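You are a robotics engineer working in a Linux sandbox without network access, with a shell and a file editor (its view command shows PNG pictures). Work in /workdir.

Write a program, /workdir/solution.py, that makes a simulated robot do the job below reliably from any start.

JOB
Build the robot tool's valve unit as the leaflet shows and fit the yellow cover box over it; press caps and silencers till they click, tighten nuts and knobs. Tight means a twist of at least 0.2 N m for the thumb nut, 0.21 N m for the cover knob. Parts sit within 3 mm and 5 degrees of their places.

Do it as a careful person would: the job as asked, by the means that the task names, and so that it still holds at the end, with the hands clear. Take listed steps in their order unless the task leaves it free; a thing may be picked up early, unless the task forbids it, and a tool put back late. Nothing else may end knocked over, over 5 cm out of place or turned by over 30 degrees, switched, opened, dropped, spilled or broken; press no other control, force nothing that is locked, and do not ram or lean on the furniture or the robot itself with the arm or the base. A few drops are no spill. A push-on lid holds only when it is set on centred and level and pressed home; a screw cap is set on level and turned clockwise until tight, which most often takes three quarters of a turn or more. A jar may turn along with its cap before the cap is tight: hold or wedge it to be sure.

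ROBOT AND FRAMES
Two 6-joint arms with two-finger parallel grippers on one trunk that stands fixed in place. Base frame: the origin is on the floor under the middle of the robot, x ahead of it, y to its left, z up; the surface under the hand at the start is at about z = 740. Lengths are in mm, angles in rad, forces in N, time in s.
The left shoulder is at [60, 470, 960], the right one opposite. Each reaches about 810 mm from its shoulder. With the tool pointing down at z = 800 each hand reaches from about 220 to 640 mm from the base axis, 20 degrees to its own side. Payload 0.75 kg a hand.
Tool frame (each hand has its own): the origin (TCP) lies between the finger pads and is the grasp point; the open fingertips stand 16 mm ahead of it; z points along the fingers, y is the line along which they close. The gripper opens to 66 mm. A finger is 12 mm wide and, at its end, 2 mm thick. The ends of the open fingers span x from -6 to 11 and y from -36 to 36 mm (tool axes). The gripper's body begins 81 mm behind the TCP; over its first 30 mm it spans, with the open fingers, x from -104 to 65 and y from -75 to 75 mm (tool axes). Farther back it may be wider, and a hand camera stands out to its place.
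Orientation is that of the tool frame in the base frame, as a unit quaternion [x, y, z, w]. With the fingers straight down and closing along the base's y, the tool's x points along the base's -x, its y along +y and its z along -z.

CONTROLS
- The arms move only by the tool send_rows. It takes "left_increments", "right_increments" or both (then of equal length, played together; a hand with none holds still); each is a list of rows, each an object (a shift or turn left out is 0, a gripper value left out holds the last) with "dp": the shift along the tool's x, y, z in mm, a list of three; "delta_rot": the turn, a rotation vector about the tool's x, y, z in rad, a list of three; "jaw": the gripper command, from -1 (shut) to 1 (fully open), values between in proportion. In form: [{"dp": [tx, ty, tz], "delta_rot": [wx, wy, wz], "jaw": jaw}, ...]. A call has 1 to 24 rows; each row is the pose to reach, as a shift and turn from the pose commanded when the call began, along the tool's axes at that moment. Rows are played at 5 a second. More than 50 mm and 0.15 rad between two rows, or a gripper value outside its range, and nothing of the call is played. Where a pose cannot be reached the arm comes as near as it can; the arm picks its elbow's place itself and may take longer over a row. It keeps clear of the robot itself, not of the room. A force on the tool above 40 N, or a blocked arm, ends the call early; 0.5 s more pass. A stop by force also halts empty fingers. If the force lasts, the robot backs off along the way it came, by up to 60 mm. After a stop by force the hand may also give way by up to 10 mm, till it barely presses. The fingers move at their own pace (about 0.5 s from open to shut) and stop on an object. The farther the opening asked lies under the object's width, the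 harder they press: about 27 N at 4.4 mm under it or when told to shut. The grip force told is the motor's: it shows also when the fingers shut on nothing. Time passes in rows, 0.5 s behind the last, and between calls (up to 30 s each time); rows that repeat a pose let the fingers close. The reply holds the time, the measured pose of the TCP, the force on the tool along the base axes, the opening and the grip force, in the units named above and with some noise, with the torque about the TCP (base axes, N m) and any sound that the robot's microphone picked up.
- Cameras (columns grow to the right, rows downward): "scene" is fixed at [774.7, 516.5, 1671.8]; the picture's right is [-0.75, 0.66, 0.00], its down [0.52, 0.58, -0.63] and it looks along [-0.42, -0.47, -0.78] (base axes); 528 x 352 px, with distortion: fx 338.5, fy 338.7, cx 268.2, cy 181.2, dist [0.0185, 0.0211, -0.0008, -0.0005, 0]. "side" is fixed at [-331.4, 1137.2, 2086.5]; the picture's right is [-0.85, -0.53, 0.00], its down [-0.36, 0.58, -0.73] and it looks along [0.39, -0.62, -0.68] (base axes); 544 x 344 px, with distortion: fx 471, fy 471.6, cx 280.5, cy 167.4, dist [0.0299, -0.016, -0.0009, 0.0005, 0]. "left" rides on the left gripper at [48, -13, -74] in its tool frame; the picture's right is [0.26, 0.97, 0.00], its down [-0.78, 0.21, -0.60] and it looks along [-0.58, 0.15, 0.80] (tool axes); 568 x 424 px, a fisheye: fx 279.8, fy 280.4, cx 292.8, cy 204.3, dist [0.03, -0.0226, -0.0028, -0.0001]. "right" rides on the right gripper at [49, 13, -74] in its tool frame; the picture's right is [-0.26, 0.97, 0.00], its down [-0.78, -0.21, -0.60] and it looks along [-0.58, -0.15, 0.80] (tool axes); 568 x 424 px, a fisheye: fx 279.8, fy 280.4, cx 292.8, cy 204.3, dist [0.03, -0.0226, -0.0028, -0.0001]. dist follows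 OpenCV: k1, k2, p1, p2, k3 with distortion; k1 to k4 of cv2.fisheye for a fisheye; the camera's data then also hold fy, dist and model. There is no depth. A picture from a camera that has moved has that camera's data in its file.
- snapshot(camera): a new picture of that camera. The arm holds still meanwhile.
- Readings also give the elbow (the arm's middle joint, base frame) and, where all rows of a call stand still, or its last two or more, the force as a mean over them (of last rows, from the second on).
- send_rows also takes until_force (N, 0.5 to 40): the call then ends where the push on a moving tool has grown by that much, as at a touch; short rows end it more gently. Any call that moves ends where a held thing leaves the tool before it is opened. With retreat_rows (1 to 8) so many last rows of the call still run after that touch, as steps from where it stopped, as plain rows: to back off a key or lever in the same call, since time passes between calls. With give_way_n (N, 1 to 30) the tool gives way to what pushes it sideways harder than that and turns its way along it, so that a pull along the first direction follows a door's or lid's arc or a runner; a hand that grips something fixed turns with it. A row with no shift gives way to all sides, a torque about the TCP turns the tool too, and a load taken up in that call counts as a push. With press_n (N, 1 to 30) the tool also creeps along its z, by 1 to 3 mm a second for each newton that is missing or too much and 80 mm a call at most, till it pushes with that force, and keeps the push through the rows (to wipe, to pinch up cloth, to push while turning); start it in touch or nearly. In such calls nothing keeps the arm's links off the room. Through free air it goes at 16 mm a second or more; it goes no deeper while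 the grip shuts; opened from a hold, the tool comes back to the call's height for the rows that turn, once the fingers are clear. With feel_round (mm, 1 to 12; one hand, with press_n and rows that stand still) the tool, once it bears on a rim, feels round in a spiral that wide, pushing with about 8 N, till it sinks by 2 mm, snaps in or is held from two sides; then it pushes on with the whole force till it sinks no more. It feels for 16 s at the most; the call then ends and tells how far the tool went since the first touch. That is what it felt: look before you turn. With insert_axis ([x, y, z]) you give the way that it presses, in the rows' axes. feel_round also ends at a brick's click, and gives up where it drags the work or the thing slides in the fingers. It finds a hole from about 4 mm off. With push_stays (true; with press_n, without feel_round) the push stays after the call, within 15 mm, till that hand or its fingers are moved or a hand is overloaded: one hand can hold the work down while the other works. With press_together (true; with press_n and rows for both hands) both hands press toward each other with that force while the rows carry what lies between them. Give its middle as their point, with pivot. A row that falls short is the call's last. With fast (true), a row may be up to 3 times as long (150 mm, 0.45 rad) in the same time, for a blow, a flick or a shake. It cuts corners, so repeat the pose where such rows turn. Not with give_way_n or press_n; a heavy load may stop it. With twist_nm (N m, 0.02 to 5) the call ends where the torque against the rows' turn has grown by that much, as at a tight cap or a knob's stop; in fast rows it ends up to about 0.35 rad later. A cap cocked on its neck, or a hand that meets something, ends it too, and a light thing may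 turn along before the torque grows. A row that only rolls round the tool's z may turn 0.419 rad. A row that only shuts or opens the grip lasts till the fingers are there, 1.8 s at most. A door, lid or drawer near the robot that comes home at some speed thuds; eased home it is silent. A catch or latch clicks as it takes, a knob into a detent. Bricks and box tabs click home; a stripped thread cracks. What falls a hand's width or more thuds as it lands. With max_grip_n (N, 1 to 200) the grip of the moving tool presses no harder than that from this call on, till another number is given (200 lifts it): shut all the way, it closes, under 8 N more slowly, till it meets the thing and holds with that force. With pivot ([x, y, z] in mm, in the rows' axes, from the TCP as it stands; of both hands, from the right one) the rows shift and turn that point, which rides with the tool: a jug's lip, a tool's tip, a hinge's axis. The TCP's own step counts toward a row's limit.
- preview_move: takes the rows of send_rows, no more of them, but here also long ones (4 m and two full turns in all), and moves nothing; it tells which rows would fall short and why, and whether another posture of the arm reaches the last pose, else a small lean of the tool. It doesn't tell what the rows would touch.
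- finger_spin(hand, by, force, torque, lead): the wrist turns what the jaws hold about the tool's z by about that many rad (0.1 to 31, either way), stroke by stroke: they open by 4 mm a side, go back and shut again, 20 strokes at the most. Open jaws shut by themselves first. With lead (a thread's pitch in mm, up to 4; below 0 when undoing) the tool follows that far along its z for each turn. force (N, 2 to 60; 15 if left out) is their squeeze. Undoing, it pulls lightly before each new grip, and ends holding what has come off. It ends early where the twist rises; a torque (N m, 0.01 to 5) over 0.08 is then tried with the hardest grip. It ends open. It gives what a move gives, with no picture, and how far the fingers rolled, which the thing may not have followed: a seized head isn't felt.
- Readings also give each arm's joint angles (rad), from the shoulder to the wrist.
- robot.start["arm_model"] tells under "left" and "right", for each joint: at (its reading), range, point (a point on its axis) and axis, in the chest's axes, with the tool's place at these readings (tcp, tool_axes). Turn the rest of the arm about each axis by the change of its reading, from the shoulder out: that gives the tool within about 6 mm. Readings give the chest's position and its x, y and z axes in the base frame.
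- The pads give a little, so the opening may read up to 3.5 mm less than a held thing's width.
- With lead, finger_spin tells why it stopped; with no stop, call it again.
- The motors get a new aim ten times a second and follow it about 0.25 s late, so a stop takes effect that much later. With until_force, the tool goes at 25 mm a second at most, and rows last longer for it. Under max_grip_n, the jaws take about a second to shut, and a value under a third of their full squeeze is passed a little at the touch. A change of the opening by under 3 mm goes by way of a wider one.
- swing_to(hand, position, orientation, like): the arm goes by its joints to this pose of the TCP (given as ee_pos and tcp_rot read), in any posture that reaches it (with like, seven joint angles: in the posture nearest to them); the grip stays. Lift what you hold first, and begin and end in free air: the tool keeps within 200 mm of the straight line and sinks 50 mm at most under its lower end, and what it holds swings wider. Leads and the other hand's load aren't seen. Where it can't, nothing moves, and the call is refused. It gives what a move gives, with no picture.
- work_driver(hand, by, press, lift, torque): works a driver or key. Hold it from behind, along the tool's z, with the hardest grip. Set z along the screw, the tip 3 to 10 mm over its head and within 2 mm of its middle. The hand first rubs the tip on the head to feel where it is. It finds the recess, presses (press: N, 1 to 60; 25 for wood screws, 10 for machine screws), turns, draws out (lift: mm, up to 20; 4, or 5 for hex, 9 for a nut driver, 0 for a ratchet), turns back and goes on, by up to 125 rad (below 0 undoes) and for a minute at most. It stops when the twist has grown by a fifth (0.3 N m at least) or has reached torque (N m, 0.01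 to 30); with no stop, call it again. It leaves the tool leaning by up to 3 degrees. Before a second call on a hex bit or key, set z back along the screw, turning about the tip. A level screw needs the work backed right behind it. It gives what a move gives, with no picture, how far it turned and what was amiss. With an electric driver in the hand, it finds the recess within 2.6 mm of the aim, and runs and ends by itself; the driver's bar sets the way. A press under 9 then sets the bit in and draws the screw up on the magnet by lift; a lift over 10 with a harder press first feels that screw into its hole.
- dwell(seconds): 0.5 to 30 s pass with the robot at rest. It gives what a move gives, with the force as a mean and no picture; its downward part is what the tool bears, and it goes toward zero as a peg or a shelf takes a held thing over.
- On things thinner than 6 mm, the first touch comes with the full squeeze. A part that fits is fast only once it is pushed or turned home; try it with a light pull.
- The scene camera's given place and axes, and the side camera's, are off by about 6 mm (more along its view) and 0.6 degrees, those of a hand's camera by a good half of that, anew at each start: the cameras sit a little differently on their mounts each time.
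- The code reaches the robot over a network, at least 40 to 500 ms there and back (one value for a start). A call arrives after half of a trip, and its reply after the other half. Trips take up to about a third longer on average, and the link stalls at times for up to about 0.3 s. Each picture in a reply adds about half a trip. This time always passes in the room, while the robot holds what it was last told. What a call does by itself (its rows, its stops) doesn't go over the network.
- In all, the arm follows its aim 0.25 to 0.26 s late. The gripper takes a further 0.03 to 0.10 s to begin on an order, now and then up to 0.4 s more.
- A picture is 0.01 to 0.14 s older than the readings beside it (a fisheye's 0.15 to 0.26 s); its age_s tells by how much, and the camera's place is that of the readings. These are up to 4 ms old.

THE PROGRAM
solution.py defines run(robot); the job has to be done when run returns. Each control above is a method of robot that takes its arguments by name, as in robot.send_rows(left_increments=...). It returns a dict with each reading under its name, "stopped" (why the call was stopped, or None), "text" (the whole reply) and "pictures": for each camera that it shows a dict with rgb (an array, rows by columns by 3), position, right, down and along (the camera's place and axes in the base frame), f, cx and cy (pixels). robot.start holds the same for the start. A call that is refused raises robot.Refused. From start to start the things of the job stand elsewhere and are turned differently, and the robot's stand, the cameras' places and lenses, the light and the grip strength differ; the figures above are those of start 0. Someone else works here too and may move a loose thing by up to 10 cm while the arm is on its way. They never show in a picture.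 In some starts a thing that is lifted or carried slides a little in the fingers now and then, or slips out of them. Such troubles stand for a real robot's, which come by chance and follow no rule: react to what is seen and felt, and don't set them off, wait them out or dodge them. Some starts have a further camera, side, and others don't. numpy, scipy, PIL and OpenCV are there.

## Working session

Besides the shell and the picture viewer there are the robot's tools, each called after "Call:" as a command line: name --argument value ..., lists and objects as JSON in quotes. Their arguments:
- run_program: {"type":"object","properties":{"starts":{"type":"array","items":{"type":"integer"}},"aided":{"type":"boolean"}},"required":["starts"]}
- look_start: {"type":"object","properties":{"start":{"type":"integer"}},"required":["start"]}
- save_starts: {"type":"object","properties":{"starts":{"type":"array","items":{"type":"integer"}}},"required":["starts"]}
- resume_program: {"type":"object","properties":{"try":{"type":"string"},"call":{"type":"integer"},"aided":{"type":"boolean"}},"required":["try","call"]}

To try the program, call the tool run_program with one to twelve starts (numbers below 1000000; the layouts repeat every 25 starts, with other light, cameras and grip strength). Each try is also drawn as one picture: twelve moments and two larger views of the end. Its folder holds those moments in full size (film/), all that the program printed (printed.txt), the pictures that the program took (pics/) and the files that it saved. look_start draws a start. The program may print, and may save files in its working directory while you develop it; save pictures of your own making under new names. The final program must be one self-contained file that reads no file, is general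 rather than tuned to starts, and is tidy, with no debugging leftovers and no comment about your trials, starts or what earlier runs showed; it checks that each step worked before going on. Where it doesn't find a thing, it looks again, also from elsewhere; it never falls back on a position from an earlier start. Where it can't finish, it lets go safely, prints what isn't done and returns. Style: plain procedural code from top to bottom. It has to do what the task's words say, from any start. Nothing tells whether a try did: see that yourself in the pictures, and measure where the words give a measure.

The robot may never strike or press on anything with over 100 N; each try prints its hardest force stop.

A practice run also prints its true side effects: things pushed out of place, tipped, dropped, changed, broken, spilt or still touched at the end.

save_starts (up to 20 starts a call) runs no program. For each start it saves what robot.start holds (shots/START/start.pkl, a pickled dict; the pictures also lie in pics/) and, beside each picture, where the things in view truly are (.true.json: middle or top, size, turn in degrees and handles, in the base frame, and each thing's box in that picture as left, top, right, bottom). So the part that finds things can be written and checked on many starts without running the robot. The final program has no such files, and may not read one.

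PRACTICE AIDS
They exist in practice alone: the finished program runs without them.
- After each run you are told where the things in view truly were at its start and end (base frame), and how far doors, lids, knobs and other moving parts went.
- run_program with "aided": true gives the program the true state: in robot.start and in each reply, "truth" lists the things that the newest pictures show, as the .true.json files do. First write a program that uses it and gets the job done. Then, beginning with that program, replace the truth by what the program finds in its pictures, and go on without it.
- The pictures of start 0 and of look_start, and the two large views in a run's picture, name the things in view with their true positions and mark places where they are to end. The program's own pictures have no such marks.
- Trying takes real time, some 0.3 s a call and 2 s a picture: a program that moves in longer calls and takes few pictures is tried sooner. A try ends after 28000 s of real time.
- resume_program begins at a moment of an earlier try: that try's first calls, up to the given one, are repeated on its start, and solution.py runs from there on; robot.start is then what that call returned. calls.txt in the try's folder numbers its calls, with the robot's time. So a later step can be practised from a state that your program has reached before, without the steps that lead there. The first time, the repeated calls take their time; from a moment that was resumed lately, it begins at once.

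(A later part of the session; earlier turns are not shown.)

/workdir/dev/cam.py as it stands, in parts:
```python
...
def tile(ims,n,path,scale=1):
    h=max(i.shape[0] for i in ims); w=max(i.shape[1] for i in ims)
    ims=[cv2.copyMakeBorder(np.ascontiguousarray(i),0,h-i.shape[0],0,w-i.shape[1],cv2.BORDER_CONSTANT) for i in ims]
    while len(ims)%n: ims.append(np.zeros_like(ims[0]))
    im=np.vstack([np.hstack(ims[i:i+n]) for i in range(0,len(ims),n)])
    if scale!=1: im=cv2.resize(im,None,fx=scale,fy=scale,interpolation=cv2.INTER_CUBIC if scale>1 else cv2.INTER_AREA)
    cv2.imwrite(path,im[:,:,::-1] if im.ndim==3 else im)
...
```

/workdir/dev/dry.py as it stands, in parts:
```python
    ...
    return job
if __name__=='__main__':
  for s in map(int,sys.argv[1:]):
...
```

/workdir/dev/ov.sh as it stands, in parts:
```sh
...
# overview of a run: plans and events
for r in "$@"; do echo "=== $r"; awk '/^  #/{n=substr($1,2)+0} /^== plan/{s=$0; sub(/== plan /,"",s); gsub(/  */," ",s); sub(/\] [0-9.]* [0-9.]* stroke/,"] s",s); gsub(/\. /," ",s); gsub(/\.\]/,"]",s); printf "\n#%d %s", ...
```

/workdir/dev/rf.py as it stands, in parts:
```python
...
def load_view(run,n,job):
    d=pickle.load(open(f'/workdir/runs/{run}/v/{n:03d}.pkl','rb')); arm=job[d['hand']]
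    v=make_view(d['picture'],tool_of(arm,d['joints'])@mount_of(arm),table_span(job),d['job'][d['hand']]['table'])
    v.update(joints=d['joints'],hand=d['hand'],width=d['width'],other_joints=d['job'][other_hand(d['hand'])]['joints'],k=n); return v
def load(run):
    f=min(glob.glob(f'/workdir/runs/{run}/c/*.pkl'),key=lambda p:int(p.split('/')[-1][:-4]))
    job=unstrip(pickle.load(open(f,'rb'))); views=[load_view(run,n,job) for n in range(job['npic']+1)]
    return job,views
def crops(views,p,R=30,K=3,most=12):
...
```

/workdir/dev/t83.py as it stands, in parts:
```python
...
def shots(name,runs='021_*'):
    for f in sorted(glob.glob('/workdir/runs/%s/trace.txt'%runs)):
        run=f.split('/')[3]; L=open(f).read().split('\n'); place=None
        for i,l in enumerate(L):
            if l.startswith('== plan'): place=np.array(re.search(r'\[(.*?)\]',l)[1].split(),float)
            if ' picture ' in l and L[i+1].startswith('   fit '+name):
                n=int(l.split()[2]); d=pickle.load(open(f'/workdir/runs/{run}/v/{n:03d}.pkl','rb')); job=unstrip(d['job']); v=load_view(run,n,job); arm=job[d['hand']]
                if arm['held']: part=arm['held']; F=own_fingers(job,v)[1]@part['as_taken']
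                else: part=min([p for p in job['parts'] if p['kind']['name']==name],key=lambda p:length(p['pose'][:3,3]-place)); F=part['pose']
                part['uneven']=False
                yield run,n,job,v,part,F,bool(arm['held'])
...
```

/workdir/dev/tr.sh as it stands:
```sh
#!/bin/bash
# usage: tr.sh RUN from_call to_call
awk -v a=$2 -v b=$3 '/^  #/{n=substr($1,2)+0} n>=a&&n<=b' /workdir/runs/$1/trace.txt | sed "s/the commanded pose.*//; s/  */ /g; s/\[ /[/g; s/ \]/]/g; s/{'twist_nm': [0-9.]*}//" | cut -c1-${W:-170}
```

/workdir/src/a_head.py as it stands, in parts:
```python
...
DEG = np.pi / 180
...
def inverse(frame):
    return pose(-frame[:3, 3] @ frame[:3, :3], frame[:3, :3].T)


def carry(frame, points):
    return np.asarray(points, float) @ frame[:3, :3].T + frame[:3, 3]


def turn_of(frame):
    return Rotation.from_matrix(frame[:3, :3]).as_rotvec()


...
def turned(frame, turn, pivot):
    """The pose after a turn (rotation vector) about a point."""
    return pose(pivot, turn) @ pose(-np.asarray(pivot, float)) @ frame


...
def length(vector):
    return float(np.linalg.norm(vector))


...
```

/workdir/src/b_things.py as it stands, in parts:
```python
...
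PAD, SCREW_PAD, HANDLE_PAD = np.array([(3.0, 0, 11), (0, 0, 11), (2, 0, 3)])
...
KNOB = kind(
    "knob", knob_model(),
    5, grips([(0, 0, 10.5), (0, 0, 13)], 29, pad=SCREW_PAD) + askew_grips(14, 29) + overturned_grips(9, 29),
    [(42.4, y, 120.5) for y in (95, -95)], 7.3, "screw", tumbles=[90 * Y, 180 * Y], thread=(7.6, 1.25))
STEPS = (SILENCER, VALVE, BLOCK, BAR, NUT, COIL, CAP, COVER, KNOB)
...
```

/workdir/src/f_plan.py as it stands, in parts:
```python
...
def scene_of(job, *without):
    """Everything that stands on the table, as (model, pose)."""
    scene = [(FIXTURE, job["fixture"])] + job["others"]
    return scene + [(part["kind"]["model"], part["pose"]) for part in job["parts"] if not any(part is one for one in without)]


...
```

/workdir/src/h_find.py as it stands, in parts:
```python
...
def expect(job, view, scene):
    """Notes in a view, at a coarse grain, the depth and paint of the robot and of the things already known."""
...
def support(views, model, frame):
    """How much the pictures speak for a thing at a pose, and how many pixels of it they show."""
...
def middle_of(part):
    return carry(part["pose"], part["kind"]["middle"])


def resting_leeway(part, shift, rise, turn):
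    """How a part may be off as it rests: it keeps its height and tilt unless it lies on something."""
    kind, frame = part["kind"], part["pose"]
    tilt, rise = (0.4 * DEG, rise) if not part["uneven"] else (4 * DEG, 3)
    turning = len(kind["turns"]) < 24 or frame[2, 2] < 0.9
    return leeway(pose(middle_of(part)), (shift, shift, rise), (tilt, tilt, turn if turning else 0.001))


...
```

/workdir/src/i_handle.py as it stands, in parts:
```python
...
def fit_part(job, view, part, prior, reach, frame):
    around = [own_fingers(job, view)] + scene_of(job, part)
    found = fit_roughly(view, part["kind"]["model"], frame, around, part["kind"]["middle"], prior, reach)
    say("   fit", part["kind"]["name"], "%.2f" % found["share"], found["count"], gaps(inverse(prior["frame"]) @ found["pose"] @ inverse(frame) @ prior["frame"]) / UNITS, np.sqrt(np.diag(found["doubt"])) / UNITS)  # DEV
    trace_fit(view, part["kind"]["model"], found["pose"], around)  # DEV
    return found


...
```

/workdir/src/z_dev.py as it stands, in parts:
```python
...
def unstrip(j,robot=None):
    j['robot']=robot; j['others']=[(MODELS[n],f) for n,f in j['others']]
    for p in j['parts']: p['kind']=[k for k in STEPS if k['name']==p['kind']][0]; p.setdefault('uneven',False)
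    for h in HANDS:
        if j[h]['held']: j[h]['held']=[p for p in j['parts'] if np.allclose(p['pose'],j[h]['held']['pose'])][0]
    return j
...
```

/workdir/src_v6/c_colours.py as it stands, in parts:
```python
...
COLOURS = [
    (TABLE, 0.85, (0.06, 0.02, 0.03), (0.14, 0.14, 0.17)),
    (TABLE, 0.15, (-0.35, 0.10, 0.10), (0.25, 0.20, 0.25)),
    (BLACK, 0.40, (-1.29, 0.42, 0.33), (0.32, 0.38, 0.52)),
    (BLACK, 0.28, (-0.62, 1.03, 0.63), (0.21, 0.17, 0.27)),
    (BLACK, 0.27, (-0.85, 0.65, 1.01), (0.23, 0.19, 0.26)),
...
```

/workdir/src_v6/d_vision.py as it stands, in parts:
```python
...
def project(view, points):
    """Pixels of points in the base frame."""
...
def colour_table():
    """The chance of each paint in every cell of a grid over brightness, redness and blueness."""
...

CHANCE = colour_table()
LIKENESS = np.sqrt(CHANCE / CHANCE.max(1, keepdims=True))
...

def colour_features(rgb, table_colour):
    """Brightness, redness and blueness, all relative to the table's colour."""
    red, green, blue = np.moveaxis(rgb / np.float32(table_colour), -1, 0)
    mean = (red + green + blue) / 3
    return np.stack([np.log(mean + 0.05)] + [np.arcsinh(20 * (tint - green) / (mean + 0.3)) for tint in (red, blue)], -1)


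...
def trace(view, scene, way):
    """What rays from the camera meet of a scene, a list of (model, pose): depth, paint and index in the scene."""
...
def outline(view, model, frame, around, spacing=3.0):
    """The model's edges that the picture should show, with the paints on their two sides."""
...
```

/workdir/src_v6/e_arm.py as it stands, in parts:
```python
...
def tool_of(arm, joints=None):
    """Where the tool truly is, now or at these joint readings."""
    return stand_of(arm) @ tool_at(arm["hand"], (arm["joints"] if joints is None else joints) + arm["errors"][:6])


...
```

```bash
cd /workdir; for r in 018_start122 018_start124 021_start313 025_start400 025_start405; do echo == $r; grep -B4 -A3 "pop" runs/$r/trace.txt | grep "#" | sed "s/the commanded pose.*//; s/  */ /g; s/\[ /[/g" | cut -c1-200; done; grep -n "pop\|snap" runs/025_start401/calls.txt | cut -c1-300| head; grep -h "heard" runs/0*/trace.txt | sed 's/.*heard: *//' | sort | uniq -c
```

```text
== 018_start122
 #59 t=126 l 4 seat_part/come_down [484.4 134.8 822.4] off [-0.5 0.7 -1.6] 0.3 deg F [1. -1. 1.] Tz -0.04 w 13.8 g 31.6 
 #60 t=128 l 6 push_in/lower [484.7 134.5 812.9] off [-0.1 0.4 1.3] 0.3 deg F [-3. 3. 10.] Tz -0.01 w 13.8 g 32.2 heard: snap
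 #61 t=128 l 1 seat_part/push_in [484.4 134.5 813.2] off [-0.3 0. 0.3] 0.1 deg F [-10. 6. -8.] Tz 0.09 w 13.8 g 31.7 
 #62 t=129 l 1 put/let_go/set_fingers [484.5 134.3 813.9] off [-0.2 -0.2 1. ] 0.1 deg F [9. -7. -2.] Tz 0.0 w 24.4 g 0.0 heard: pop
 #63 t=130 l 3 let_go/rise [484.5 134.7 851.7] off [-0. 0.4 2.1] 0.1 deg F [2. -2. -8.] Tz -0.04 w 24.4 g 0.0 
== 018_start124
 #540 t=1101 l 4 seat_part/come_down [445.4 -33.9 862.8] off [-1.7 1.1 -6.7] 0.5 deg F [-4. 6. -3.] Tz 0.03 w 16.3 g 25.6 
 #541 t=1102 l 5 seat_part/come_down [445.7 -34.3 866.4] off [-1.4 0.7 -3.1] 0.4 deg F [7. -9. 3.] Tz -0.03 w 16.3 g 25.2 
 #542 t=1104 l 5 push_in/lower [445.8 -34.4 861.6] off [-1.3 0.5 2.6] 0.0 deg F [-10. 11. 8.] Tz 0.04 w 16.3 g 25.7 heard: snap
 #543 t=1105 l 1 seat_part/push_in [446. -34.8 864.7] off [0.2 -0.4 3.1] 0.1 deg F [-8. 10. -4.] Tz 0.03 w 16.3 g 25.0 heard: pop
 #544 t=1106 l 1 put/let_go/set_fingers [446.4 -35.1 863.4] off [0.6 -0.7 1.8] 0.0 deg F [12. -14. 1.] Tz -0.03 w 28.0 g 0.1 
 #545 t=1107 l 3 let_go/rise [447.4 -35. 900.4] off [1. 0.1 2. ] 0.2 deg F [13. -16. -2.] Tz -0.02 w 28.0 g 0.0 
== 021_start313
 #593 t=1257 l 3 push_in/lower [496.8 52. 863.2] off [0.5 -0.3 2.4] 0.3 deg F [15. -13. 12.] Tz -0.03 w 16.5 g 33.0 
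 #594 t=1258 l 3 seat_part/push_in [495.5 53.7 860.4] off [-0.8 1.3 -0.4] 0.4 deg F [10. -9. 20.] Tz -0.02 w 16.5 g 32.9 heard: snap
 #595 t=1259 l 1 seat_part/push_in [495. 53.9 861.7] off [-0.5 0.2 1.3] 0.2 deg F [-19. 18. -1.] Tz 0.06 w 16.5 g 32.2 heard: pop
 #596 t=1260 l 1 put/let_go/set_fingers [495.4 53.5 864.2] off [-0.2 -0.2 3.8] 0.1 deg F [-4. 5. -2.] Tz 0.0 w 28.3 g 0.1 
 #597 t=1262 l 3 let_go/rise [495.6 54. 897.5] off [0.2 0.5 -1.7] 0.4 deg F [3. -2. -6.] Tz 0.03 w 28.3 g 0.1 
== 025_start400
 #76 t=172 l 4 seat_part/come_down [433.6 -79.2 821.5] off [-0.1 2.3 -2.2] 0.6 deg F [-10. 16. 2.] Tz -0.01 w 14.1 g 20.8 
 #77 t=174 l 4 seat_part/come_down [434.2 -80.7 822.8] off [0.6 0.8 -0.9] 0.1 deg F [-8. 11. 1.] Tz 0.02 w 14.1 g 21.3 
 #78 t=175 l 6 push_in/lower [432.7 -80.9 811.5] off [-0.9 0.6 0.3] 0.1 deg F [-3. 2. 6.] Tz -0.01 w 14.1 g 20.9 heard: snap
 #79 t=176 l 1 seat_part/push_in [432.8 -80.9 812.9] off [0.1 0. 1.4] 0.1 deg F [-9. 13. -2.] Tz 0.03 w 14.0 g 20.9 heard: pop
 #80 t=177 l 1 put/let_go/set_fingers [433.9 -81. 812.5] off [1.2 -0.1 1. ] 0.4 deg F [6. -9. -1.] Tz -0.02 w 24.9 g 0.0 
 #81 t=179 l 4 let_go/rise [434.1 -79.8 849. ] off [0.1 1.2 -0.1] 0.3 deg F [2. -2. -5.] Tz 0.03 w 24.9 g 0.1 
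== 025_start405
 #499 t=1090 r 4 seat_part/come_down [444.3 -0. 871.7] off [0.4 0.1 1. ] 0.2 deg F [0. 1. 4.] Tz 0.08 w 15.7 g 33.7 
 #500 t=1092 r 6 push_in/lower [444.4 0. 859.3] off [0.5 0.2 -0.9] 0.2 deg F [-1. -2. 6.] Tz 0.0 w 15.7 g 32.4 heard: snap
 #501 t=1093 r 1 seat_part/push_in [444.4 -0.2 859.7] off [0. -0.2 0.4] 0.1 deg F [-10. -10. -1.] Tz -0.1 w 15.7 g 32.6 heard: pop
 #502 t=1094 r 1 put/let_go/set_fingers [445.4 -0.1 860.8] off [1. -0.1 1.5] 0.1 deg F [1. 1. 0.] Tz 0.08 w 28.0 g 0.1 
 #503 t=1095 r 3 let_go/rise [447.6 -0.1 893.3] off [2.2 -0. -2.5] 0.3 deg F [3. 4. -7.] Tz -0.03 w 28.0 g 0.1 
3:3 9.4 s snapshot
5:5 12.6 s snapshot
7:7 17.4 s snapshot
9:9 20.5 s snapshot
11:11 25.6 s snapshot
13:13 31.2 s snapshot
15:15 37.1 s snapshot
17:17 41.0 s snapshot
19:19 44.2 s snapshot
21:21 47.8 s snapshot
      7 pop
    181 snap
     32 thud
      2 thud, thud
```

```bash
cd /workdir; W=190 dev/tr.sh 025_start402 164 240 | grep -v "picture\|travel"
```

```text
 fixture 0.78 327 [0.62 0.18 -0.18 0.01 0.11 0.05] [0.36 0.43 0.23 0.12 0.1 0.08]
 fit clamp bar 0.86 81 [0.21 0.53 0.98 -1.07 0.32 0.41] [0.32 2.39 1.27 1.13 3.41 0.23]
CHECKPOINT 164 cpu 73 real 634
== plan thumb nut left cost 3.1 final w 26 tilt 16>16 [526. 76. 740.] [367. 127. 824.] 42.0 36.0 stroke 330
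 fit thumb nut 0.82 30 [0.02 -0.05 -0.24 -0. -0. 0.] [0.27 0.24 1.09 0.4 0.4 0.06]
 support 2.93 2358.0
 #167 t=382 l 5 pick/come_down [524.7 79.2 780.1] off [-0.3 0.8 -0.3] 0.3 deg F [3. -1. 4.] Tz -0.12 w 41.7 g 0.0 
 #168 t=383 l 3 make_move/pick [525.9 77.5 761.7] off [0.9 -0.9 2.4] 0.3 deg F [-2. 1. 4.] Tz -0.1 w 41.7 g 0.1 
 #169 t=384 l 1 make_move/pick [523.1 79.2 758.] off [-1.8 0.8 -1.4] 0.4 deg F [-9. 7. 4.] Tz 0.06 w 41.7 g 0.1 
 #170 t=385 l 1 ke_move/pick/set_fingers [523.1 79.6 757.6] off [-1.8 1.2 -1.8] 0.6 deg F [-10. 8. 4.] Tz 0.08 w 24.2 g 32.5 
 #171 t=386 l 3 pick/rise [522.1 80.5 784.2] off [-1. 0.8 -3.4] 0.6 deg F [1. -2. -7.] Tz 0.05 w 25.3 g 0.1 
 SLIPPED or stuck
 #173 t=388 l 1 ove/put_back/set_fingers [522. 79.4 786.9] off [156.9 -51.8 -86.6] 15.0 deg F [2. -1. 2.] Tz -0.07 w 0.0 g 25.4 
 #174 t=389 l 1 _move/let_go/set_fingers [522. 79.4 786.8] off [156.9 -51.8 -86.7] 14.9 deg F [1. -1. 2.] Tz -0.09 w 0.0 g 26.0 
 #175 t=391 l 6 let_go/rise [525.6 78.7 857.] off [3.6 -0.6 10.2] 1.5 deg F [1. -0. -7.] Tz 0.08 w 0.0 g 26.0 
 LOST thumb nut [522.98 75.29 747.5]
 rough [509.18 80.56 747.52] mean 2.6 1251.0
 close [507.87 81.71 747.52] tilt 0 mean 2.7 share 0.57 False
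== plan thumb nut left cost 2.9 final w 26 tilt 8>8 [508. 82. 740.] [367. 127. 824.] 42.0 36.0 stroke 300
 fit thumb nut 0.43 18 [0.29 -0.79 -0.01 0. -0. 0.] [0.65 0.34 1.08 0.4 0.4 0.06]
 support 2.93 2844.0
 #191 t=427 l 5 pick/come_down [505.5 82.3 780.6] off [-1.1 1.1 -0.3] 0.4 deg F [-7. 7. 4.] Tz -0.02 w 41.9 g 0.0 
 #192 t=428 l 3 make_move/pick [506.6 81.3 760.3] off [-0.1 0. 0.4] 0.2 deg F [-12. 11. 4.] Tz -0.02 w 41.9 g 0.0 
 #193 t=430 l 1 ke_move/pick/set_fingers [507.1 81. 759.9] off [0.4 -0.3 -0.] 0.3 deg F [-16. 15. 3.] Tz 0.01 w 24.5 g 33.2 
 #194 t=431 l 3 pick/rise [506.1 80.6 786.6] off [-1. -0.3 -3.3] 0.5 deg F [2. -3. -7.] Tz -0.03 w 24.5 g 32.4 
 #197 t=440 l 2 put/seat_part [368.8 126. 863.6] off [1.1 0.1 -0.] 0.3 deg F [2. -2. 5.] Tz 0.04 w 22.5 g 32.5 
 fit thumb nut 0.31 14 [-0.12 -0.1 -0.13 -0.04 -0.14 0.02] [0.46 0.34 0.88 1.17 2.58 1.19]
 fit thumb nut 0.36 17 [-1.36 0.14 -1.88 0.28 -0.79 -0.07] [1. 0.35 1.5 1.81 2.64 1.99]
 fixture 0.72 275 [0.4 -0.18 -0.37 0.09 0.24 0.03] [0.39 0.44 0.24 0.15 0.1 0.09]
 #199 t=442 l 4 seat_part/come_down [366.8 125.6 855.6] off [-0.9 -0.2 0.6] 0.3 deg F [2. -2. 4.] Tz -0.01 w 22.5 g 32.5 
 #200 t=444 l 5 start_thread/lower [367.4 126. 851.1] off [-0.4 0.2 1.6] 0.2 deg F [-1. -0. 12.] Tz 0.0 w 22.5 g 33.5 
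 left [-0.36 0.2 7.]
 #201 t=449 l 24 start_thread/stroke [365.7 131.1 850.3] off [-3.1 4. -0.7] 136.3 deg F [-7. 8. 1.] Tz -0.08 w 22.5 g 32.7  
 #202 t=454 l 20 start_thread/stroke [370.2 126. 850.3] off [1.3 -1.1 -0.7] 0.2 deg F [-8. 9. 1.] Tz 0.05 w 22.5 g 32.8  
 rolled 2.1 narrower 0.0 False
 #203 t=455 l 3 start_thread/is_fast [371.8 123.5 861.4] off [1.6 -2.5 8.] 0.8 deg F [1. -1. -8.] Tz -0.02 w 22.5 g 33.0 
 pulled up by 11.0 with 8
 #204 t=459 l 16 start_thread/turn_back [367.9 125.1 858.9] off [0.2 -0.7 -0.2] 0.2 deg F [-10. 11. -0.] Tz -0.01 w 22.5 g 33.4 {'fast': True} 
 #205 t=460 l 1 put/seat_part [367. 127.4 862.] off [-0.7 1.5 -1.7] 0.4 deg F [12. -14. -3.] Tz 0.04 w 22.5 g 33.0 
 fit thumb nut 0.38 21 [0.03 -0.01 -0.04 0.06 -0.45 -0.01] [0.57 0.29 0.8 1.12 1.76 1.19]
 fit thumb nut 0.47 22 [1.82 0.34 -1.42 0.15 -3.09 -0.12] [0.79 0.39 1.29 1.75 2.52 1.97]
 fixture 0.73 277 [0.6 -0.13 -0.05 0.1 0.2 0.03] [0.39 0.42 0.23 0.14 0.11 0.09]
 #207 t=463 l 5 seat_part/come_down [368.3 126.9 853.9] off [0.2 -0.6 2.1] 0.4 deg F [2. -2. 4.] Tz -0.01 w 22.5 g 32.8 
 #208 t=464 l 4 seat_part/come_down [369.5 126.8 853.7] off [1.4 -0.7 1.8] 0.4 deg F [1. -3. 4.] Tz 0.04 w 22.5 g 33.2 
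 #209 t=466 l 4 seat_part/come_down [368. 127.1 852.6] off [-0.1 -0.4 0.8] 0.3 deg F [1. -2. 4.] Tz -0.09 w 22.5 g 32.9 
 #210 t=468 l 5 start_thread/lower [371.1 129.5 847.3] off [2.9 2. 1.] 0.4 deg F [-3. 4. 9.] Tz 0.0 w 15.0 g 33.0 
 SLIPPED or stuck
 #211 t=468 l 1 ove/put_back/set_fingers [371. 129.4 847.3] off [2.8 1.9 1.] 0.4 deg F [-3. 4. 10.] Tz 0.02 w 15.0 g 33.4 
 #214 t=479 l 12 make_move/put_back [506.6 81.2 760.9] off [-0.3 -0.6 0.9] 0.3 deg F [1. -2. 4.] Tz 0.05 w 14.3 g 33.1 {'until_force': 12} 
 #215 t=481 l 1 ove/put_back/set_fingers [506.1 80.8 760.4] off [-0.7 -1. 0.5] 0.5 deg F [-3. 2. 0.] Tz -0.04 w 41.7 g 0.1 
 #216 t=482 l 1 _move/let_go/set_fingers [506.2 80.8 760.5] off [-0.6 -1. 0.6] 0.5 deg F [-3. 2. -1.] Tz -0.02 w 41.7 g 0.0 
 #217 t=484 l 6 let_go/rise [505.7 81.3 818.] off [-0.4 0.5 -2.6] 0.5 deg F [1. -0. -8.] Tz 0.0 w 41.7 g 0.1 
 LOST thumb nut [506.82 81.06 747.5]
 rough [504.45 87.91 751.55] mean 2.6 1170.0
 close [502.38 89.42 747.52] tilt 0 mean 2.5 share 0.51 False
== plan thumb nut left cost 2.9 final w 26 tilt 8>8 [502. 89. 740.] [367. 127. 824.] 42.0 36.0 stroke 300
 fit thumb nut 0.41 17 [0.09 0.28 0.08 -0. -0. 0.] [0.75 0.4 1.08 0.4 0.4 0.06]
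 support 2.81 2880.0
 #232 t=514 l 5 pick/come_down [500.4 89.7 780.9] off [-0.5 0. -0.1] 0.1 deg F [2. -3. 4.] Tz -0.01 w 41.8 g 0.1 
 #233 t=515 l 3 make_move/pick [501.9 87.8 762.3] off [1. -1.9 2.3] 0.4 deg F [1. -1. 4.] Tz 0.0 w 41.8 g 0.1 
 #234 t=516 l 1 make_move/pick [500.8 89.2 759.9] off [-0.1 -0.6 -0.] 0.2 deg F [5. -5. 4.] Tz -0.07 w 41.8 g 0.1 
 #235 t=517 l 1 ke_move/pick/set_fingers [500.9 89.6 759.6] off [-0. -0.2 -0.3] 0.1 deg F [2. -2. 4.] Tz 0.01 w 23.1 g 33.1 
 #236 t=519 l 3 pick/rise [499.9 90.7 784.9] off [-1.1 1.1 -4.8] 0.7 deg F [2. -1. -8.] Tz -0.01 w 23.1 g 33.0 
 #239 t=527 l 2 put/seat_part [368.3 127.6 862.5] off [0.6 1.7 -0.7] 0.1 deg F [2. -2. 4.] Tz 0.03 w 23.1 g 32.8 
 fit thumb nut 0.32 15 [0.17 0.2 0.04 0. 0.13 -0.03] [0.46 0.37 1. 1.18 2.22 1.19]
 fit thumb nut 0.32 18 [0.78 0.08 -1.81 -0.06 -0.87 -0.] [0.6 0.35 1.35 1.81 2.29 1.98]
 fixture 0.73 277 [0.44 -0. -0.21 0.1 0.19 0.04] [0.37 0.42 0.23 0.14 0.1 0.09]
```

```bash
cd /workdir; W=190 dev/tr.sh 025_start402 164 330 | grep "picture\|close\|plan\|rough" | tr '\n' ' ' | sed 's/picture//g; s/left//g' | cut -c1-2000; cat dev/sheet.py
```

```text
 #164  40  == plan thumb nut  cost 3.1 final w 26 tilt 16>16 [526. 76. 740.] [367. 127. 824.] 42.0 36.0 stroke 330  #166  41   #178  42   #180  43   #182  44   rough [509.18 80.56 747.52] mean 2.6 1251.0  #184  45   #186  46   #188  47   close [507.87 81.71 747.52] tilt 0 mean 2.7 share 0.57 False == plan thumb nut  cost 2.9 final w 26 tilt 8>8 [508. 82. 740.] [367. 127. 824.] 42.0 36.0 stroke 300  #190  48   #198  49   #206  50   #219  51   #221  52   #223  53   rough [504.45 87.91 751.55] mean 2.6 1170.0  #225  54   #227  55   #229  56   close [502.38 89.42 747.52] tilt 0 mean 2.5 share 0.51 False == plan thumb nut  cost 2.9 final w 26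 tilt 8>8 [502. 89. 740.] [367. 127. 824.] 42.0 36.0 stroke 300  #231  57   #240  58   #251  59   #253  60   #255  61   rough [509.79 98.26 752.24] mean 2.9 936.0  #257  62   #259  63   #261  64   close [509.87 98.26 747.52] tilt 0 mean 2.3 share 0.45 False == plan thumb nut  cost 2.8 final w 26 tilt 8>8 [510. 98. 740.] [367. 127. 824.] 42.0 36.0 stroke 300  #263  65   #274  66   #282  67   #297  68   #299  69   #301  70   rough [513.45 97.83 752.61] mean 2.9 918.0  #303  71   #305  72   #307  73   close [512.08 98.51 752.2] tilt 90 mean 2.9 share 0.66 False == plan thumb nut right cost 9.0 REGRIP w 26 tilt 16>16 [207. -160. 740.] [230. 20. 740.] 42.0 42.0 stroke 0  #310  74 right  #317  75 right == plan thumb nut  cost 2.8 final w 26 tilt 8>8 [230. 20. 740.] [367. 127. 824.] 42.0 36.0 stroke 315  #326  76  
import sys,cv2,pickle,os,numpy as np
sys.path.insert(0,'/workdir/dev'); from cam import tile
run=sys.argv[1]; ims=[]; crop=os.environ.get('CROP')
for a in sys.argv[2:]:
    r=run
    if ':' in a: r,a=a.split(':')
    for n in (range(int(a.split('-')[0]),int(a.split('-')[1])+1) if '-' in a else [int(a)]):
        f=f'/workdir/runs/{r}/v/{n:03d}'
        if not os.path.exists(f+'.pkl'): continue
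        im=cv2.imread(f+'.png')[:,:,::-1] if os.path.exists(f+'.png') and not os.environ.get('RAW') else pickle.load(open(f+'.pkl','rb'))['picture']['rgb']
        im=(255*(im/255.)**.75).astype(np.uint8)
        if crop: x0,y0,x1,y1=map(int,crop.split(',')); im=im[y0:y1,x0:x1]
        im=np.ascontiguousarray(im); cv2.putText(im,str(n),(4,16),0,.55,(255,255,0),2); ims.append(im)
n=int(os.environ.get('N',3)); tile(ims,n,'/workdir/tmp/a.png',float(os.environ.get('K',1)))
```

```bash
cd /workdir; cat > dev/t87.py <<'E'
exec(open('/workdir/dev/rf.py').read())
from cam import tile
run=sys.argv[1]; ims=[]
def vw(n):
    d=pickle.load(open(f'/workdir/runs/{run}/v/{n:03d}.pkl','rb')); job=unstrip(d['job']); return job,load_view(run,n,job)
for a in sys.argv[2:]:
    ns,p=a.split('@'); p=[float(x) for x in p.split(',')]
    for n in (range(int(ns.split('-')[0]),int(ns.split('-')[-1])+1)):
        job,v=vw(n); q=p if len(p)==3 else carry(tool_of(job[v['hand']],v['joints']),PAD)
        ims+=crops([v],q,int(os.environ.get('R',45)),int(os.environ.get('K',2)))
tile(ims,int(os.environ.get('N',6)),'/workdir/tmp/a.png',1)
E
python dev/t87.py 025_start402 41@526,76,748 45-48@508,82,748 49-50@0 54-57@502,89,748 58@0 62-65@510,98,748 66-67@0
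```

```text
(no output)
```

View /workdir/tmp/a.png

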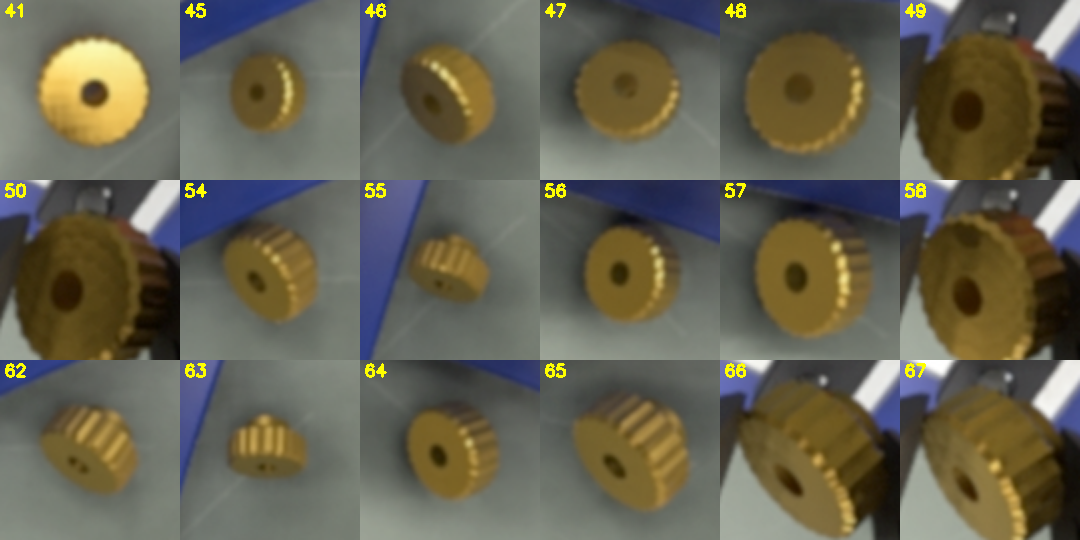

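```bash
cd /workdir; cat > dev/t88.py <<'E'
exec(open('/workdir/dev/rf.py').read())
from scipy.spatial import Delaunay
for k in STEPS:
    so=[p for p in k['model'] if not p['mark']]; vol=[ConvexHull(p['corners']).volume for p in so]; com=np.average([p['middle'] for p in so],0,vol)
    P=np.concatenate([p['corners'] for p in so]); H=ConvexHull(P); out={}
    for eq,s in zip(H.equations,H.simplices):
        h=-(eq[:3]@com+eq[3]); q=com+h*eq[:3]; A=np.c_[P[s].T].astype(float); w=np.linalg.lstsq(np.r_[A,[[1,1,1]]],np.r_[q,1],rcond=None)[0]
        if w.min()>-0.02:
            tilt=round(np.degrees(np.arccos(-eq[2]))); az=round(np.degrees(np.arctan2(eq[1],eq[0]))) if not k['round'] and 0<tilt<180 else 0
            out[(tilt,az)]=round(h,1)
    print(k['name'],com.round(1),out)
E
python dev/t88.py; python - <<'E'
import glob,re,collections,numpy as np
D=collections.defaultdict(list); H=collections.defaultdict(list)
for f in glob.glob('/workdir/runs/025_*/trace.txt'):
    L=open(f).read().splitlines()
    for i,l in enumerate(L):
        if l.startswith('   support'):
            m=re.match(r'\s*fit (\D+) ([\d.]+)',L[i-1]); D[m[1]].append((float(m[2]),float(l.split()[1]),f[18:26]))
for k,v in D.items(): print(k,len(v),sorted(v)[:7])
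E
```

```text
silencer [ 0.   0.  21.7] {(95, 0): np.float64(8.1), (0, 0): np.float64(21.7), (180, 0): np.float64(15.3)}
valve [ 0.8  0.  23.5] {(46, 180): np.float64(29.9), (46, 0): np.float64(28.8), (138, -180): np.float64(27.0), (90, -90): np.float64(10.6), (90, 0): np.float64(25.7), (90, -180): np.float64(27.3), (90, 90): np.float64(10.6), (0, 0): np.float64(23.5)}
blanking block [ 0.   0.  21.8] {(46, 180): np.float64(28.2), (46, 0): np.float64(28.2), (90, -90): np.float64(10.6), (90, -180): np.float64(26.5), (180, 0): np.float64(13.7), (90, 90): np.float64(10.6), (90, 0): np.float64(26.5), (0, 0): np.float64(21.8)}
clamp bar [0.  0.  4.4] {(0, 0): np.float64(3.6), (90, -90): np.float64(85.6), (90, 0): np.float64(8.8), (90, -180): np.float64(8.8), (90, 90): np.float64(85.6), (180, 0): np.float64(3.6)}
thumb nut [0.  0.  9.2] {(39, 0): np.float64(10.9), (38, 0): np.float64(10.9), (91, 0): np.float64(12.2), (180, 0): np.float64(5.8), (0, 0): np.float64(9.2)}
coil [ 0.   0.  11.9] {(90, 0): np.float64(12.8), (0, 0): np.float64(11.9), (180, 0): np.float64(12.1)}
cap [0. 0. 6.] {(90, 0): np.float64(8.6), (0, 0): np.float64(6.0), (180, 0): np.float64(6.0)}
cover [ 0.  -0.  54.5] {(90, 0): np.float64(74.6), (90, 180): np.float64(74.6), (90, 90): np.float64(114.7), (150, 90): np.float64(101.9), (150, 0): np.float64(82.1), (90, -90): np.float64(114.7), (0, 0): np.float64(54.5), (180, 0): np.float64(93.3), (150, -180): np.float64(82.1), (150, -90): np.float64(101.9)}
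knob [ 0.9  0.  11.5] {(40, 0): np.float64(12.8), (39, 0): np.float64(13.2), (48, 0): np.float64(13.2), (43, 0): np.float64(13.3), (90, 0): np.float64(13.7), (0, 0): np.float64(11.5), (180, 0): np.float64(6.9)}
silencer 26 [(0.54, 3.08, 'start406'), (0.72, 3.13, 'start402'), (0.76, 3.1, 'start421'), (0.78, 3.12, 'start406'), (0.8, 3.07, 'start412'), (0.81, 2.64, 'start419'), (0.81, 3.09, 'start422')]
valve 43 [(0.69, 2.49, 'start412'), (0.75, 2.63, 'start418'), (0.75, 2.69, 'start418'), (0.76, 3.11, 'start419'), (0.8, 2.72, 'start416'), (0.81, 2.8, 'start416'), (0.82, 2.66, 'start400')]
blanking block 13 [(0.59, 2.86, 'start422'), (0.88, 2.74, 'start412'), (0.88, 3.22, 'start402'), (0.9, 3.04, 'start412'), (0.94, 3.24, 'start405'), (0.94, 3.24, 'start406'), (0.96, 3.24, 'start416')]
clamp bar 12 [(0.92, 2.92, 'start412'), (0.93, 2.68, 'start421'), (0.93, 2.76, 'start401'), (0.93, 2.8, 'start406'), (0.93, 2.8, 'start422'), (0.94, 2.88, 'start405'), (0.95, 2.72, 'start416')]
thumb nut 33 [(0.4, 2.23, 'start402'), (0.41, 2.81, 'start402'), (0.43, 2.93, 'start402'), (0.59, 2.96, 'start402'), (0.69, 2.96, 'start402'), (0.72, 2.94, 'start402'), (0.73, 2.91, 'start416')]
coil 40 [(0.02, -2.16, 'start402'), (0.86, 2.64, 'start400'), (0.88, 2.52, 'start416'), (0.92, 2.11, 'start421'), (0.93, 2.62, 'start421'), (0.95, 2.64, 'start418'), (0.96, 2.6, 'start413')]
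cap 38 [(0.0, -2.58, 'start418'), (0.34, 2.88, 'start416'), (0.36, 2.8, 'start406'), (0.47, 2.8, 'start400'), (0.57, 2.97, 'start416'), (0.58, 2.94, 'start400'), (0.61, 3.01, 'start402')]
knob 38 [(0.38, 2.44, 'start400'), (0.51, 2.35, 'start413'), (0.7, 2.56, 'start413'), (0.7, 2.88, 'start418'), (0.73, 2.74, 'start400'), (0.74, 2.84, 'start419'), (0.8, 2.92, 'start421')]
cover 32 [(0.03, -0.09, 'start405'), (0.86, 2.33, 'start401'), (0.87, 2.16, 'start406'), (0.87, 2.38, 'start401'), (0.87, 2.74, 'start419'), (0.89, 2.71, 'start418'), (0.9, 2.49, 'start416')]
```

```bash
cd /workdir; cat > dev/t89.py <<'E'
exec(open('/workdir/dev/rf.py').read())
import re
from cam import tile
# crops of low-share sight_part fits
ims=[]
for f in sorted(glob.glob('/workdir/runs/%s_*/trace.txt'%sys.argv[1])):
    L=open(f).read().splitlines(); run=f.split('/')[3]
    for i,l in enumerate(L):
        if l.startswith('   support') and float(l.split()[1])>1:
            m=re.match(r'\s*fit (\D+) ([\d.]+)',L[i-1]); n=int(L[i-2].split()[2])
            if float(m[2])<float(sys.argv[2]) and not (run.endswith('402') and 'nut' in m[1]):
                im=cv2.imread(f'/workdir/runs/{run}/v/{n:03d}.png')[:,:,::-1]; ys,xs=np.nonzero((im==(255,0,255)).all(-1)); c=(float(xs.mean()),float(ys.mean()))
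                R=max(40,int(max(np.ptp(xs),np.ptp(ys))*.6)); im=cv2.resize(cv2.getRectSubPix((255*(im/255.)**.75).astype(np.uint8),(2*R,2*R),c),(300,300),interpolation=cv2.INTER_CUBIC)
                cv2.putText(im,'%s:%d %s'%(run[9:],n,m[2]),(4,16),0,.55,(255,255,0),2); ims.append(im)
tile(ims[:12],4,'/workdir/tmp/a.png',1)
E
python dev/t89.py 025 0.62
```

```text
(no output)
```

View /workdir/tmp/a.png

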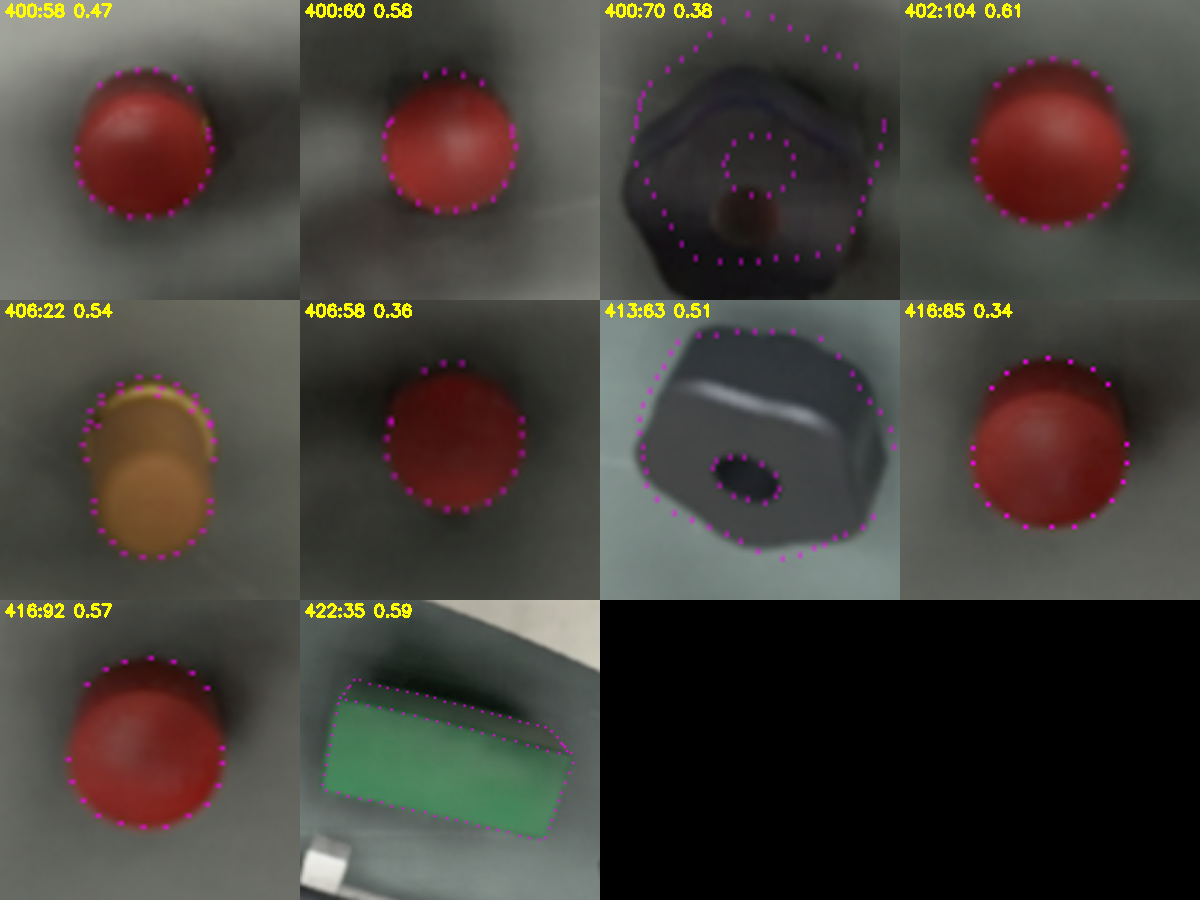

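```bash
cd /workdir; cat > dev/t90.py <<'E'
exec(open('/workdir/dev/rf.py').read())
import re,collections
# re-run sight_part on all recorded picks
def picks(pat):
    for f in sorted(glob.glob('/workdir/runs/%s/trace.txt'%pat)):
        L=open(f).read().splitlines(); run=f.split('/')[3]
        for i,l in enumerate(L):
            if l.startswith('== plan'): at=np.array(re.findall(r'\[(.*?)\]',l)[0].split(),float)
            if l.startswith('   support') and float(l.split()[1])>1:
                m=re.match(r'\s*fit (\D+) ([\d.]+)',L[i-1]); j=i-1
                while 'picture' not in L[j]: j-=1
                if not (run=='025_start402' and 'nut' in m[1]): yield run,int(L[j].split()[2]),m[1],at,float(m[2])
def setup(extra):
    S.COLOURS[:]=BASE+extra
    src=open('/workdir/src/d_vision.py').read(); exec(src[src.index('CHANCE = colour_table()'):src.index('def colour_features')],S.__dict__)
BASE=list(S.COLOURS); S.say=lambda *a:0; S.trace_fit=lambda *a:0
if __name__=='__main__':
    cases=[]
    for run,n,name,at,sh in picks('025_*'):
        if name not in sys.argv[1].split(','): continue
        d=pickle.load(open(f'/workdir/runs/{run}/v/{n:03d}.pkl','rb')); job=unstrip(d['job']); v=load_view(run,n,job)
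        part=min((p for p in job['parts'] if p['kind']['name']==name),key=lambda p:length(p['pose'][:3,3]-at)); cases.append((job,v,part,part['pose'],run[9:]+':%d'%n))
    for extra in eval(sys.argv[2]):
        setup(extra); D=collections.defaultdict(list)
        for job,v,part,F,id in cases:
            part['pose']=F; f=fit_part(job,v,part,resting_leeway(part,6,1.2,6*DEG),24,F); expect(job,v,scene_of(job,part)); b=support([v],part['kind']['model'],f['pose'])
            D[part['kind']['name']].append((round(f['share'],2),round(length((f['pose']-F)[:2,3]),1),round(b['total']/b['area'],1),id))
        print(extra)
        for k,r in D.items(): print('  ',k,'mean %.3f shift %.2f sup %.2f'%tuple(np.mean([x[:3] for x in r],0)),' '.join('%s/%s/%s(%s)'%x for x in sorted(r)[:5]))
E
python dev/t90.py "cap,knob,coil,thumb nut" "[[],[(TABLE,0.03,(-0.8,0.15,0.12),(0.3,0.22,0.27))],[(TABLE,0.1,(-0.8,0.15,0.12),(0.3,0.22,0.27))],[(TABLE,0.1,(-0.7,0.35,0.2),(0.3,0.3,0.3))]]"
```

```text
[]
   thumb nut mean 0.857 shift 0.65 sup 2.94 0.74/0.5/2.9(416:57) 0.76/0.5/2.9(419:41) 0.76/0.7/3.0(413:44) 0.8/0.6/2.9(418:45) 0.81/0.3/2.9(422:42)
   coil mean 0.982 shift 1.05 sup 2.67 0.87/0.5/2.6(400:53) 0.88/1.0/2.5(416:78) 0.93/0.5/2.1(421:62) 0.93/1.4/2.6(421:59) 0.95/0.4/2.6(418:50)
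   cap mean 0.753 shift 0.76 sup 3.14 0.35/0.3/2.9(416:85) 0.38/0.1/2.8(406:58) 0.49/0.8/2.8(400:58) 0.58/0.3/2.9(400:60) 0.58/1.0/3.0(416:92)
   knob mean 0.870 shift 1.66 sup 2.74 0.34/6.9/2.5(400:70) 0.51/2.1/2.3(413:63) 0.7/0.8/2.9(418:83) 0.7/2.5/2.6(413:75) 0.72/1.4/2.8(419:87)
[(0, 0.03, (-0.8, 0.15, 0.12), (0.3, 0.22, 0.27))]
   thumb nut mean 0.858 shift 0.63 sup 2.94 0.74/0.4/2.9(416:57) 0.76/0.7/3.0(413:44) 0.78/0.2/2.9(422:42) 0.79/0.6/2.9(419:41) 0.8/0.6/2.9(418:45)
   coil mean 0.983 shift 1.05 sup 2.51 0.88/1.0/2.3(416:78) 0.91/0.5/2.0(421:62) 0.92/0.5/2.5(400:53) 0.94/1.4/2.4(421:59) 0.95/0.6/2.4(413:48)
   cap mean 0.777 shift 0.76 sup 3.14 0.38/0.3/2.9(416:85) 0.4/0.1/2.8(406:58) 0.51/0.8/2.8(400:58) 0.6/1.0/3.0(416:92) 0.63/0.3/2.9(400:60)
   knob mean 0.881 shift 1.66 sup 2.61 0.45/7.7/2.2(400:70) 0.51/2.1/2.3(413:63) 0.71/2.5/2.3(413:75) 0.73/0.7/2.7(418:83) 0.74/1.4/2.7(419:87)
[(0, 0.1, (-0.8, 0.15, 0.12), (0.3, 0.22, 0.27))]
   thumb nut mean 0.868 shift 0.64 sup 2.94 0.75/0.3/2.9(422:42) 0.75/0.4/2.9(416:57) 0.79/0.7/3.0(413:44) 0.8/0.6/2.9(418:45) 0.8/0.6/2.9(419:41)
   coil mean 0.982 shift 1.05 sup 2.31 0.86/1.0/2.1(416:78) 0.91/0.5/1.9(421:62) 0.93/0.5/2.2(400:53) 0.94/1.4/2.1(421:59) 0.96/0.4/2.1(418:50)
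   cap mean 0.814 shift 0.76 sup 3.14 0.44/0.3/2.9(416:85) 0.46/0.1/2.8(406:58) 0.55/0.8/2.8(400:58) 0.65/1.0/3.0(416:92) 0.68/0.5/3.0(402:104)
   knob mean 0.888 shift 1.52 sup 2.44 0.4/2.3/2.3(400:70) 0.51/2.1/2.1(413:63) 0.75/1.4/2.6(419:87) 0.75/2.6/2.0(413:75) 0.77/0.7/2.5(418:83)
[(0, 0.1, (-0.7, 0.35, 0.2), (0.3, 0.3, 0.3))]
   thumb nut mean 0.870 shift 0.63 sup 2.94 0.76/0.5/2.9(416:57) 0.77/0.6/3.0(413:44) 0.78/0.6/3.0(400:45) 0.79/0.2/2.9(422:42) 0.8/0.6/2.9(418:45)
   coil mean 0.981 shift 1.05 sup 2.09 0.88/1.0/2.2(416:78) 0.9/0.5/2.1(400:53) 0.91/0.5/1.7(421:62) 0.92/1.4/2.0(421:59) 0.96/0.3/1.9(418:50)
   cap mean 0.924 shift 0.76 sup 3.14 0.56/0.1/2.8(406:58) 0.64/0.3/2.9(416:85) 0.66/0.8/2.8(400:58) 0.76/1.0/3.0(416:92) 0.77/0.9/3.1(405:65)
   knob mean 0.885 shift 1.61 sup 2.23 0.32/5.6/2.2(400:70) 0.5/2.1/1.9(413:63) 0.7/2.5/1.9(413:75) 0.75/0.7/2.1(418:83) 0.77/1.4/2.1(419:87)
```

```bash
cd /workdir; cat > dev/t91.py <<'E'
exec(open('/workdir/dev/t90.py').read().split("if __name__")[0])
from cam import tile
ims=[]
for run,n,name,at,sh in picks('025_*'):
    if sh>0.76 or name!='knob': continue
    d=pickle.load(open(f'/workdir/runs/{run}/v/{n:03d}.pkl','rb')); job=unstrip(d['job']); v=load_view(run,n,job)
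    part=min((p for p in job['parts'] if p['kind']['name']==name),key=lambda p:length(p['pose'][:3,3]-at)); F=part['pose']; s=''; best=dict(share=0)
    for yaw in (0,24,-24):
        for reach in (24,6):
            G=turned(F,Z*yaw*DEG,middle_of(part)); f=fit_part(job,v,part,resting_leeway(part,6,1.2,6*DEG),reach,G)
            s+=' | %.2f %s %.0f'%(f['share'],(f['pose']-F)[:2,3].round(1),turn_of(f['pose']@inverse(F))[2]/DEG); best=max(best,f,key=lambda e:e['share'])
    print(run[9:],n,s)
    im=v['rgb']; e=outline(v,KNOB['model'],best['pose'],[],3.0)
    for u in np.round(project(v,carry(best['pose'],e['points']))).astype(int): im[u[1],u[0]]=(255,0,255)
    ims+=crops([v],middle_of(part),55,3)
tile(ims,4,'/workdir/tmp/a.png',1)
E
python dev/t91.py
```

```text
400 70  | 0.34 [ 6.7 -1.5] 0 | 0.79 [-0.4 -1.4] -1 | 0.38 [-2.6 -3.5] 24 | 0.39 [ 0.8 -0.8] 24 | 0.34 [3.7 0.1] -25 | 0.51 [-0.5 -1.3] -23
400 78  | 0.75 [-0.1  0.3] 1 | 0.75 [-0.1  0.3] 1 | 0.62 [-0.1  0.4] 23 | 0.62 [-0.1  0.4] 23 | 0.44 [ 1.2 -0.8] -23 | 0.54 [-0.2  0.4] -24
413 63  | 0.51 [-1.8  1. ] -1 | 0.51 [-1.8  1. ] -1 | 0.50 [-1.   2.1] 25 | 0.50 [-1.   2.1] 25 | 1.00 [-2.1  1. ] -21 | 1.00 [-2.1  1. ] -21
413 75  | 0.70 [2.5 0. ] -2 | 0.70 [2.5 0. ] -2 | 0.41 [ 2.  -0.3] 23 | 0.41 [ 2.  -0.3] 23 | 0.78 [ 2.  -0.2] -20 | 0.80 [ 2.  -0.2] -19
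418 83  | 0.70 [-0.7  0.4] -3 | 0.70 [-0.7  0.4] -3 | 0.48 [-0.6  0.3] 24 | 0.48 [-0.6  0.3] 24 | 0.77 [-0.6  0.3] -21 | 0.77 [-0.6  0.3] -21
419 87  | 0.72 [-0.4  1.4] -1 | 0.72 [-0.4  1.4] -1 | 0.41 [-0.1  1.4] 25 | 0.39 [-0.1  1.3] 25 | 0.49 [-0.1  1.3] -23 | 0.50 [-0.1  1.3] -23
```

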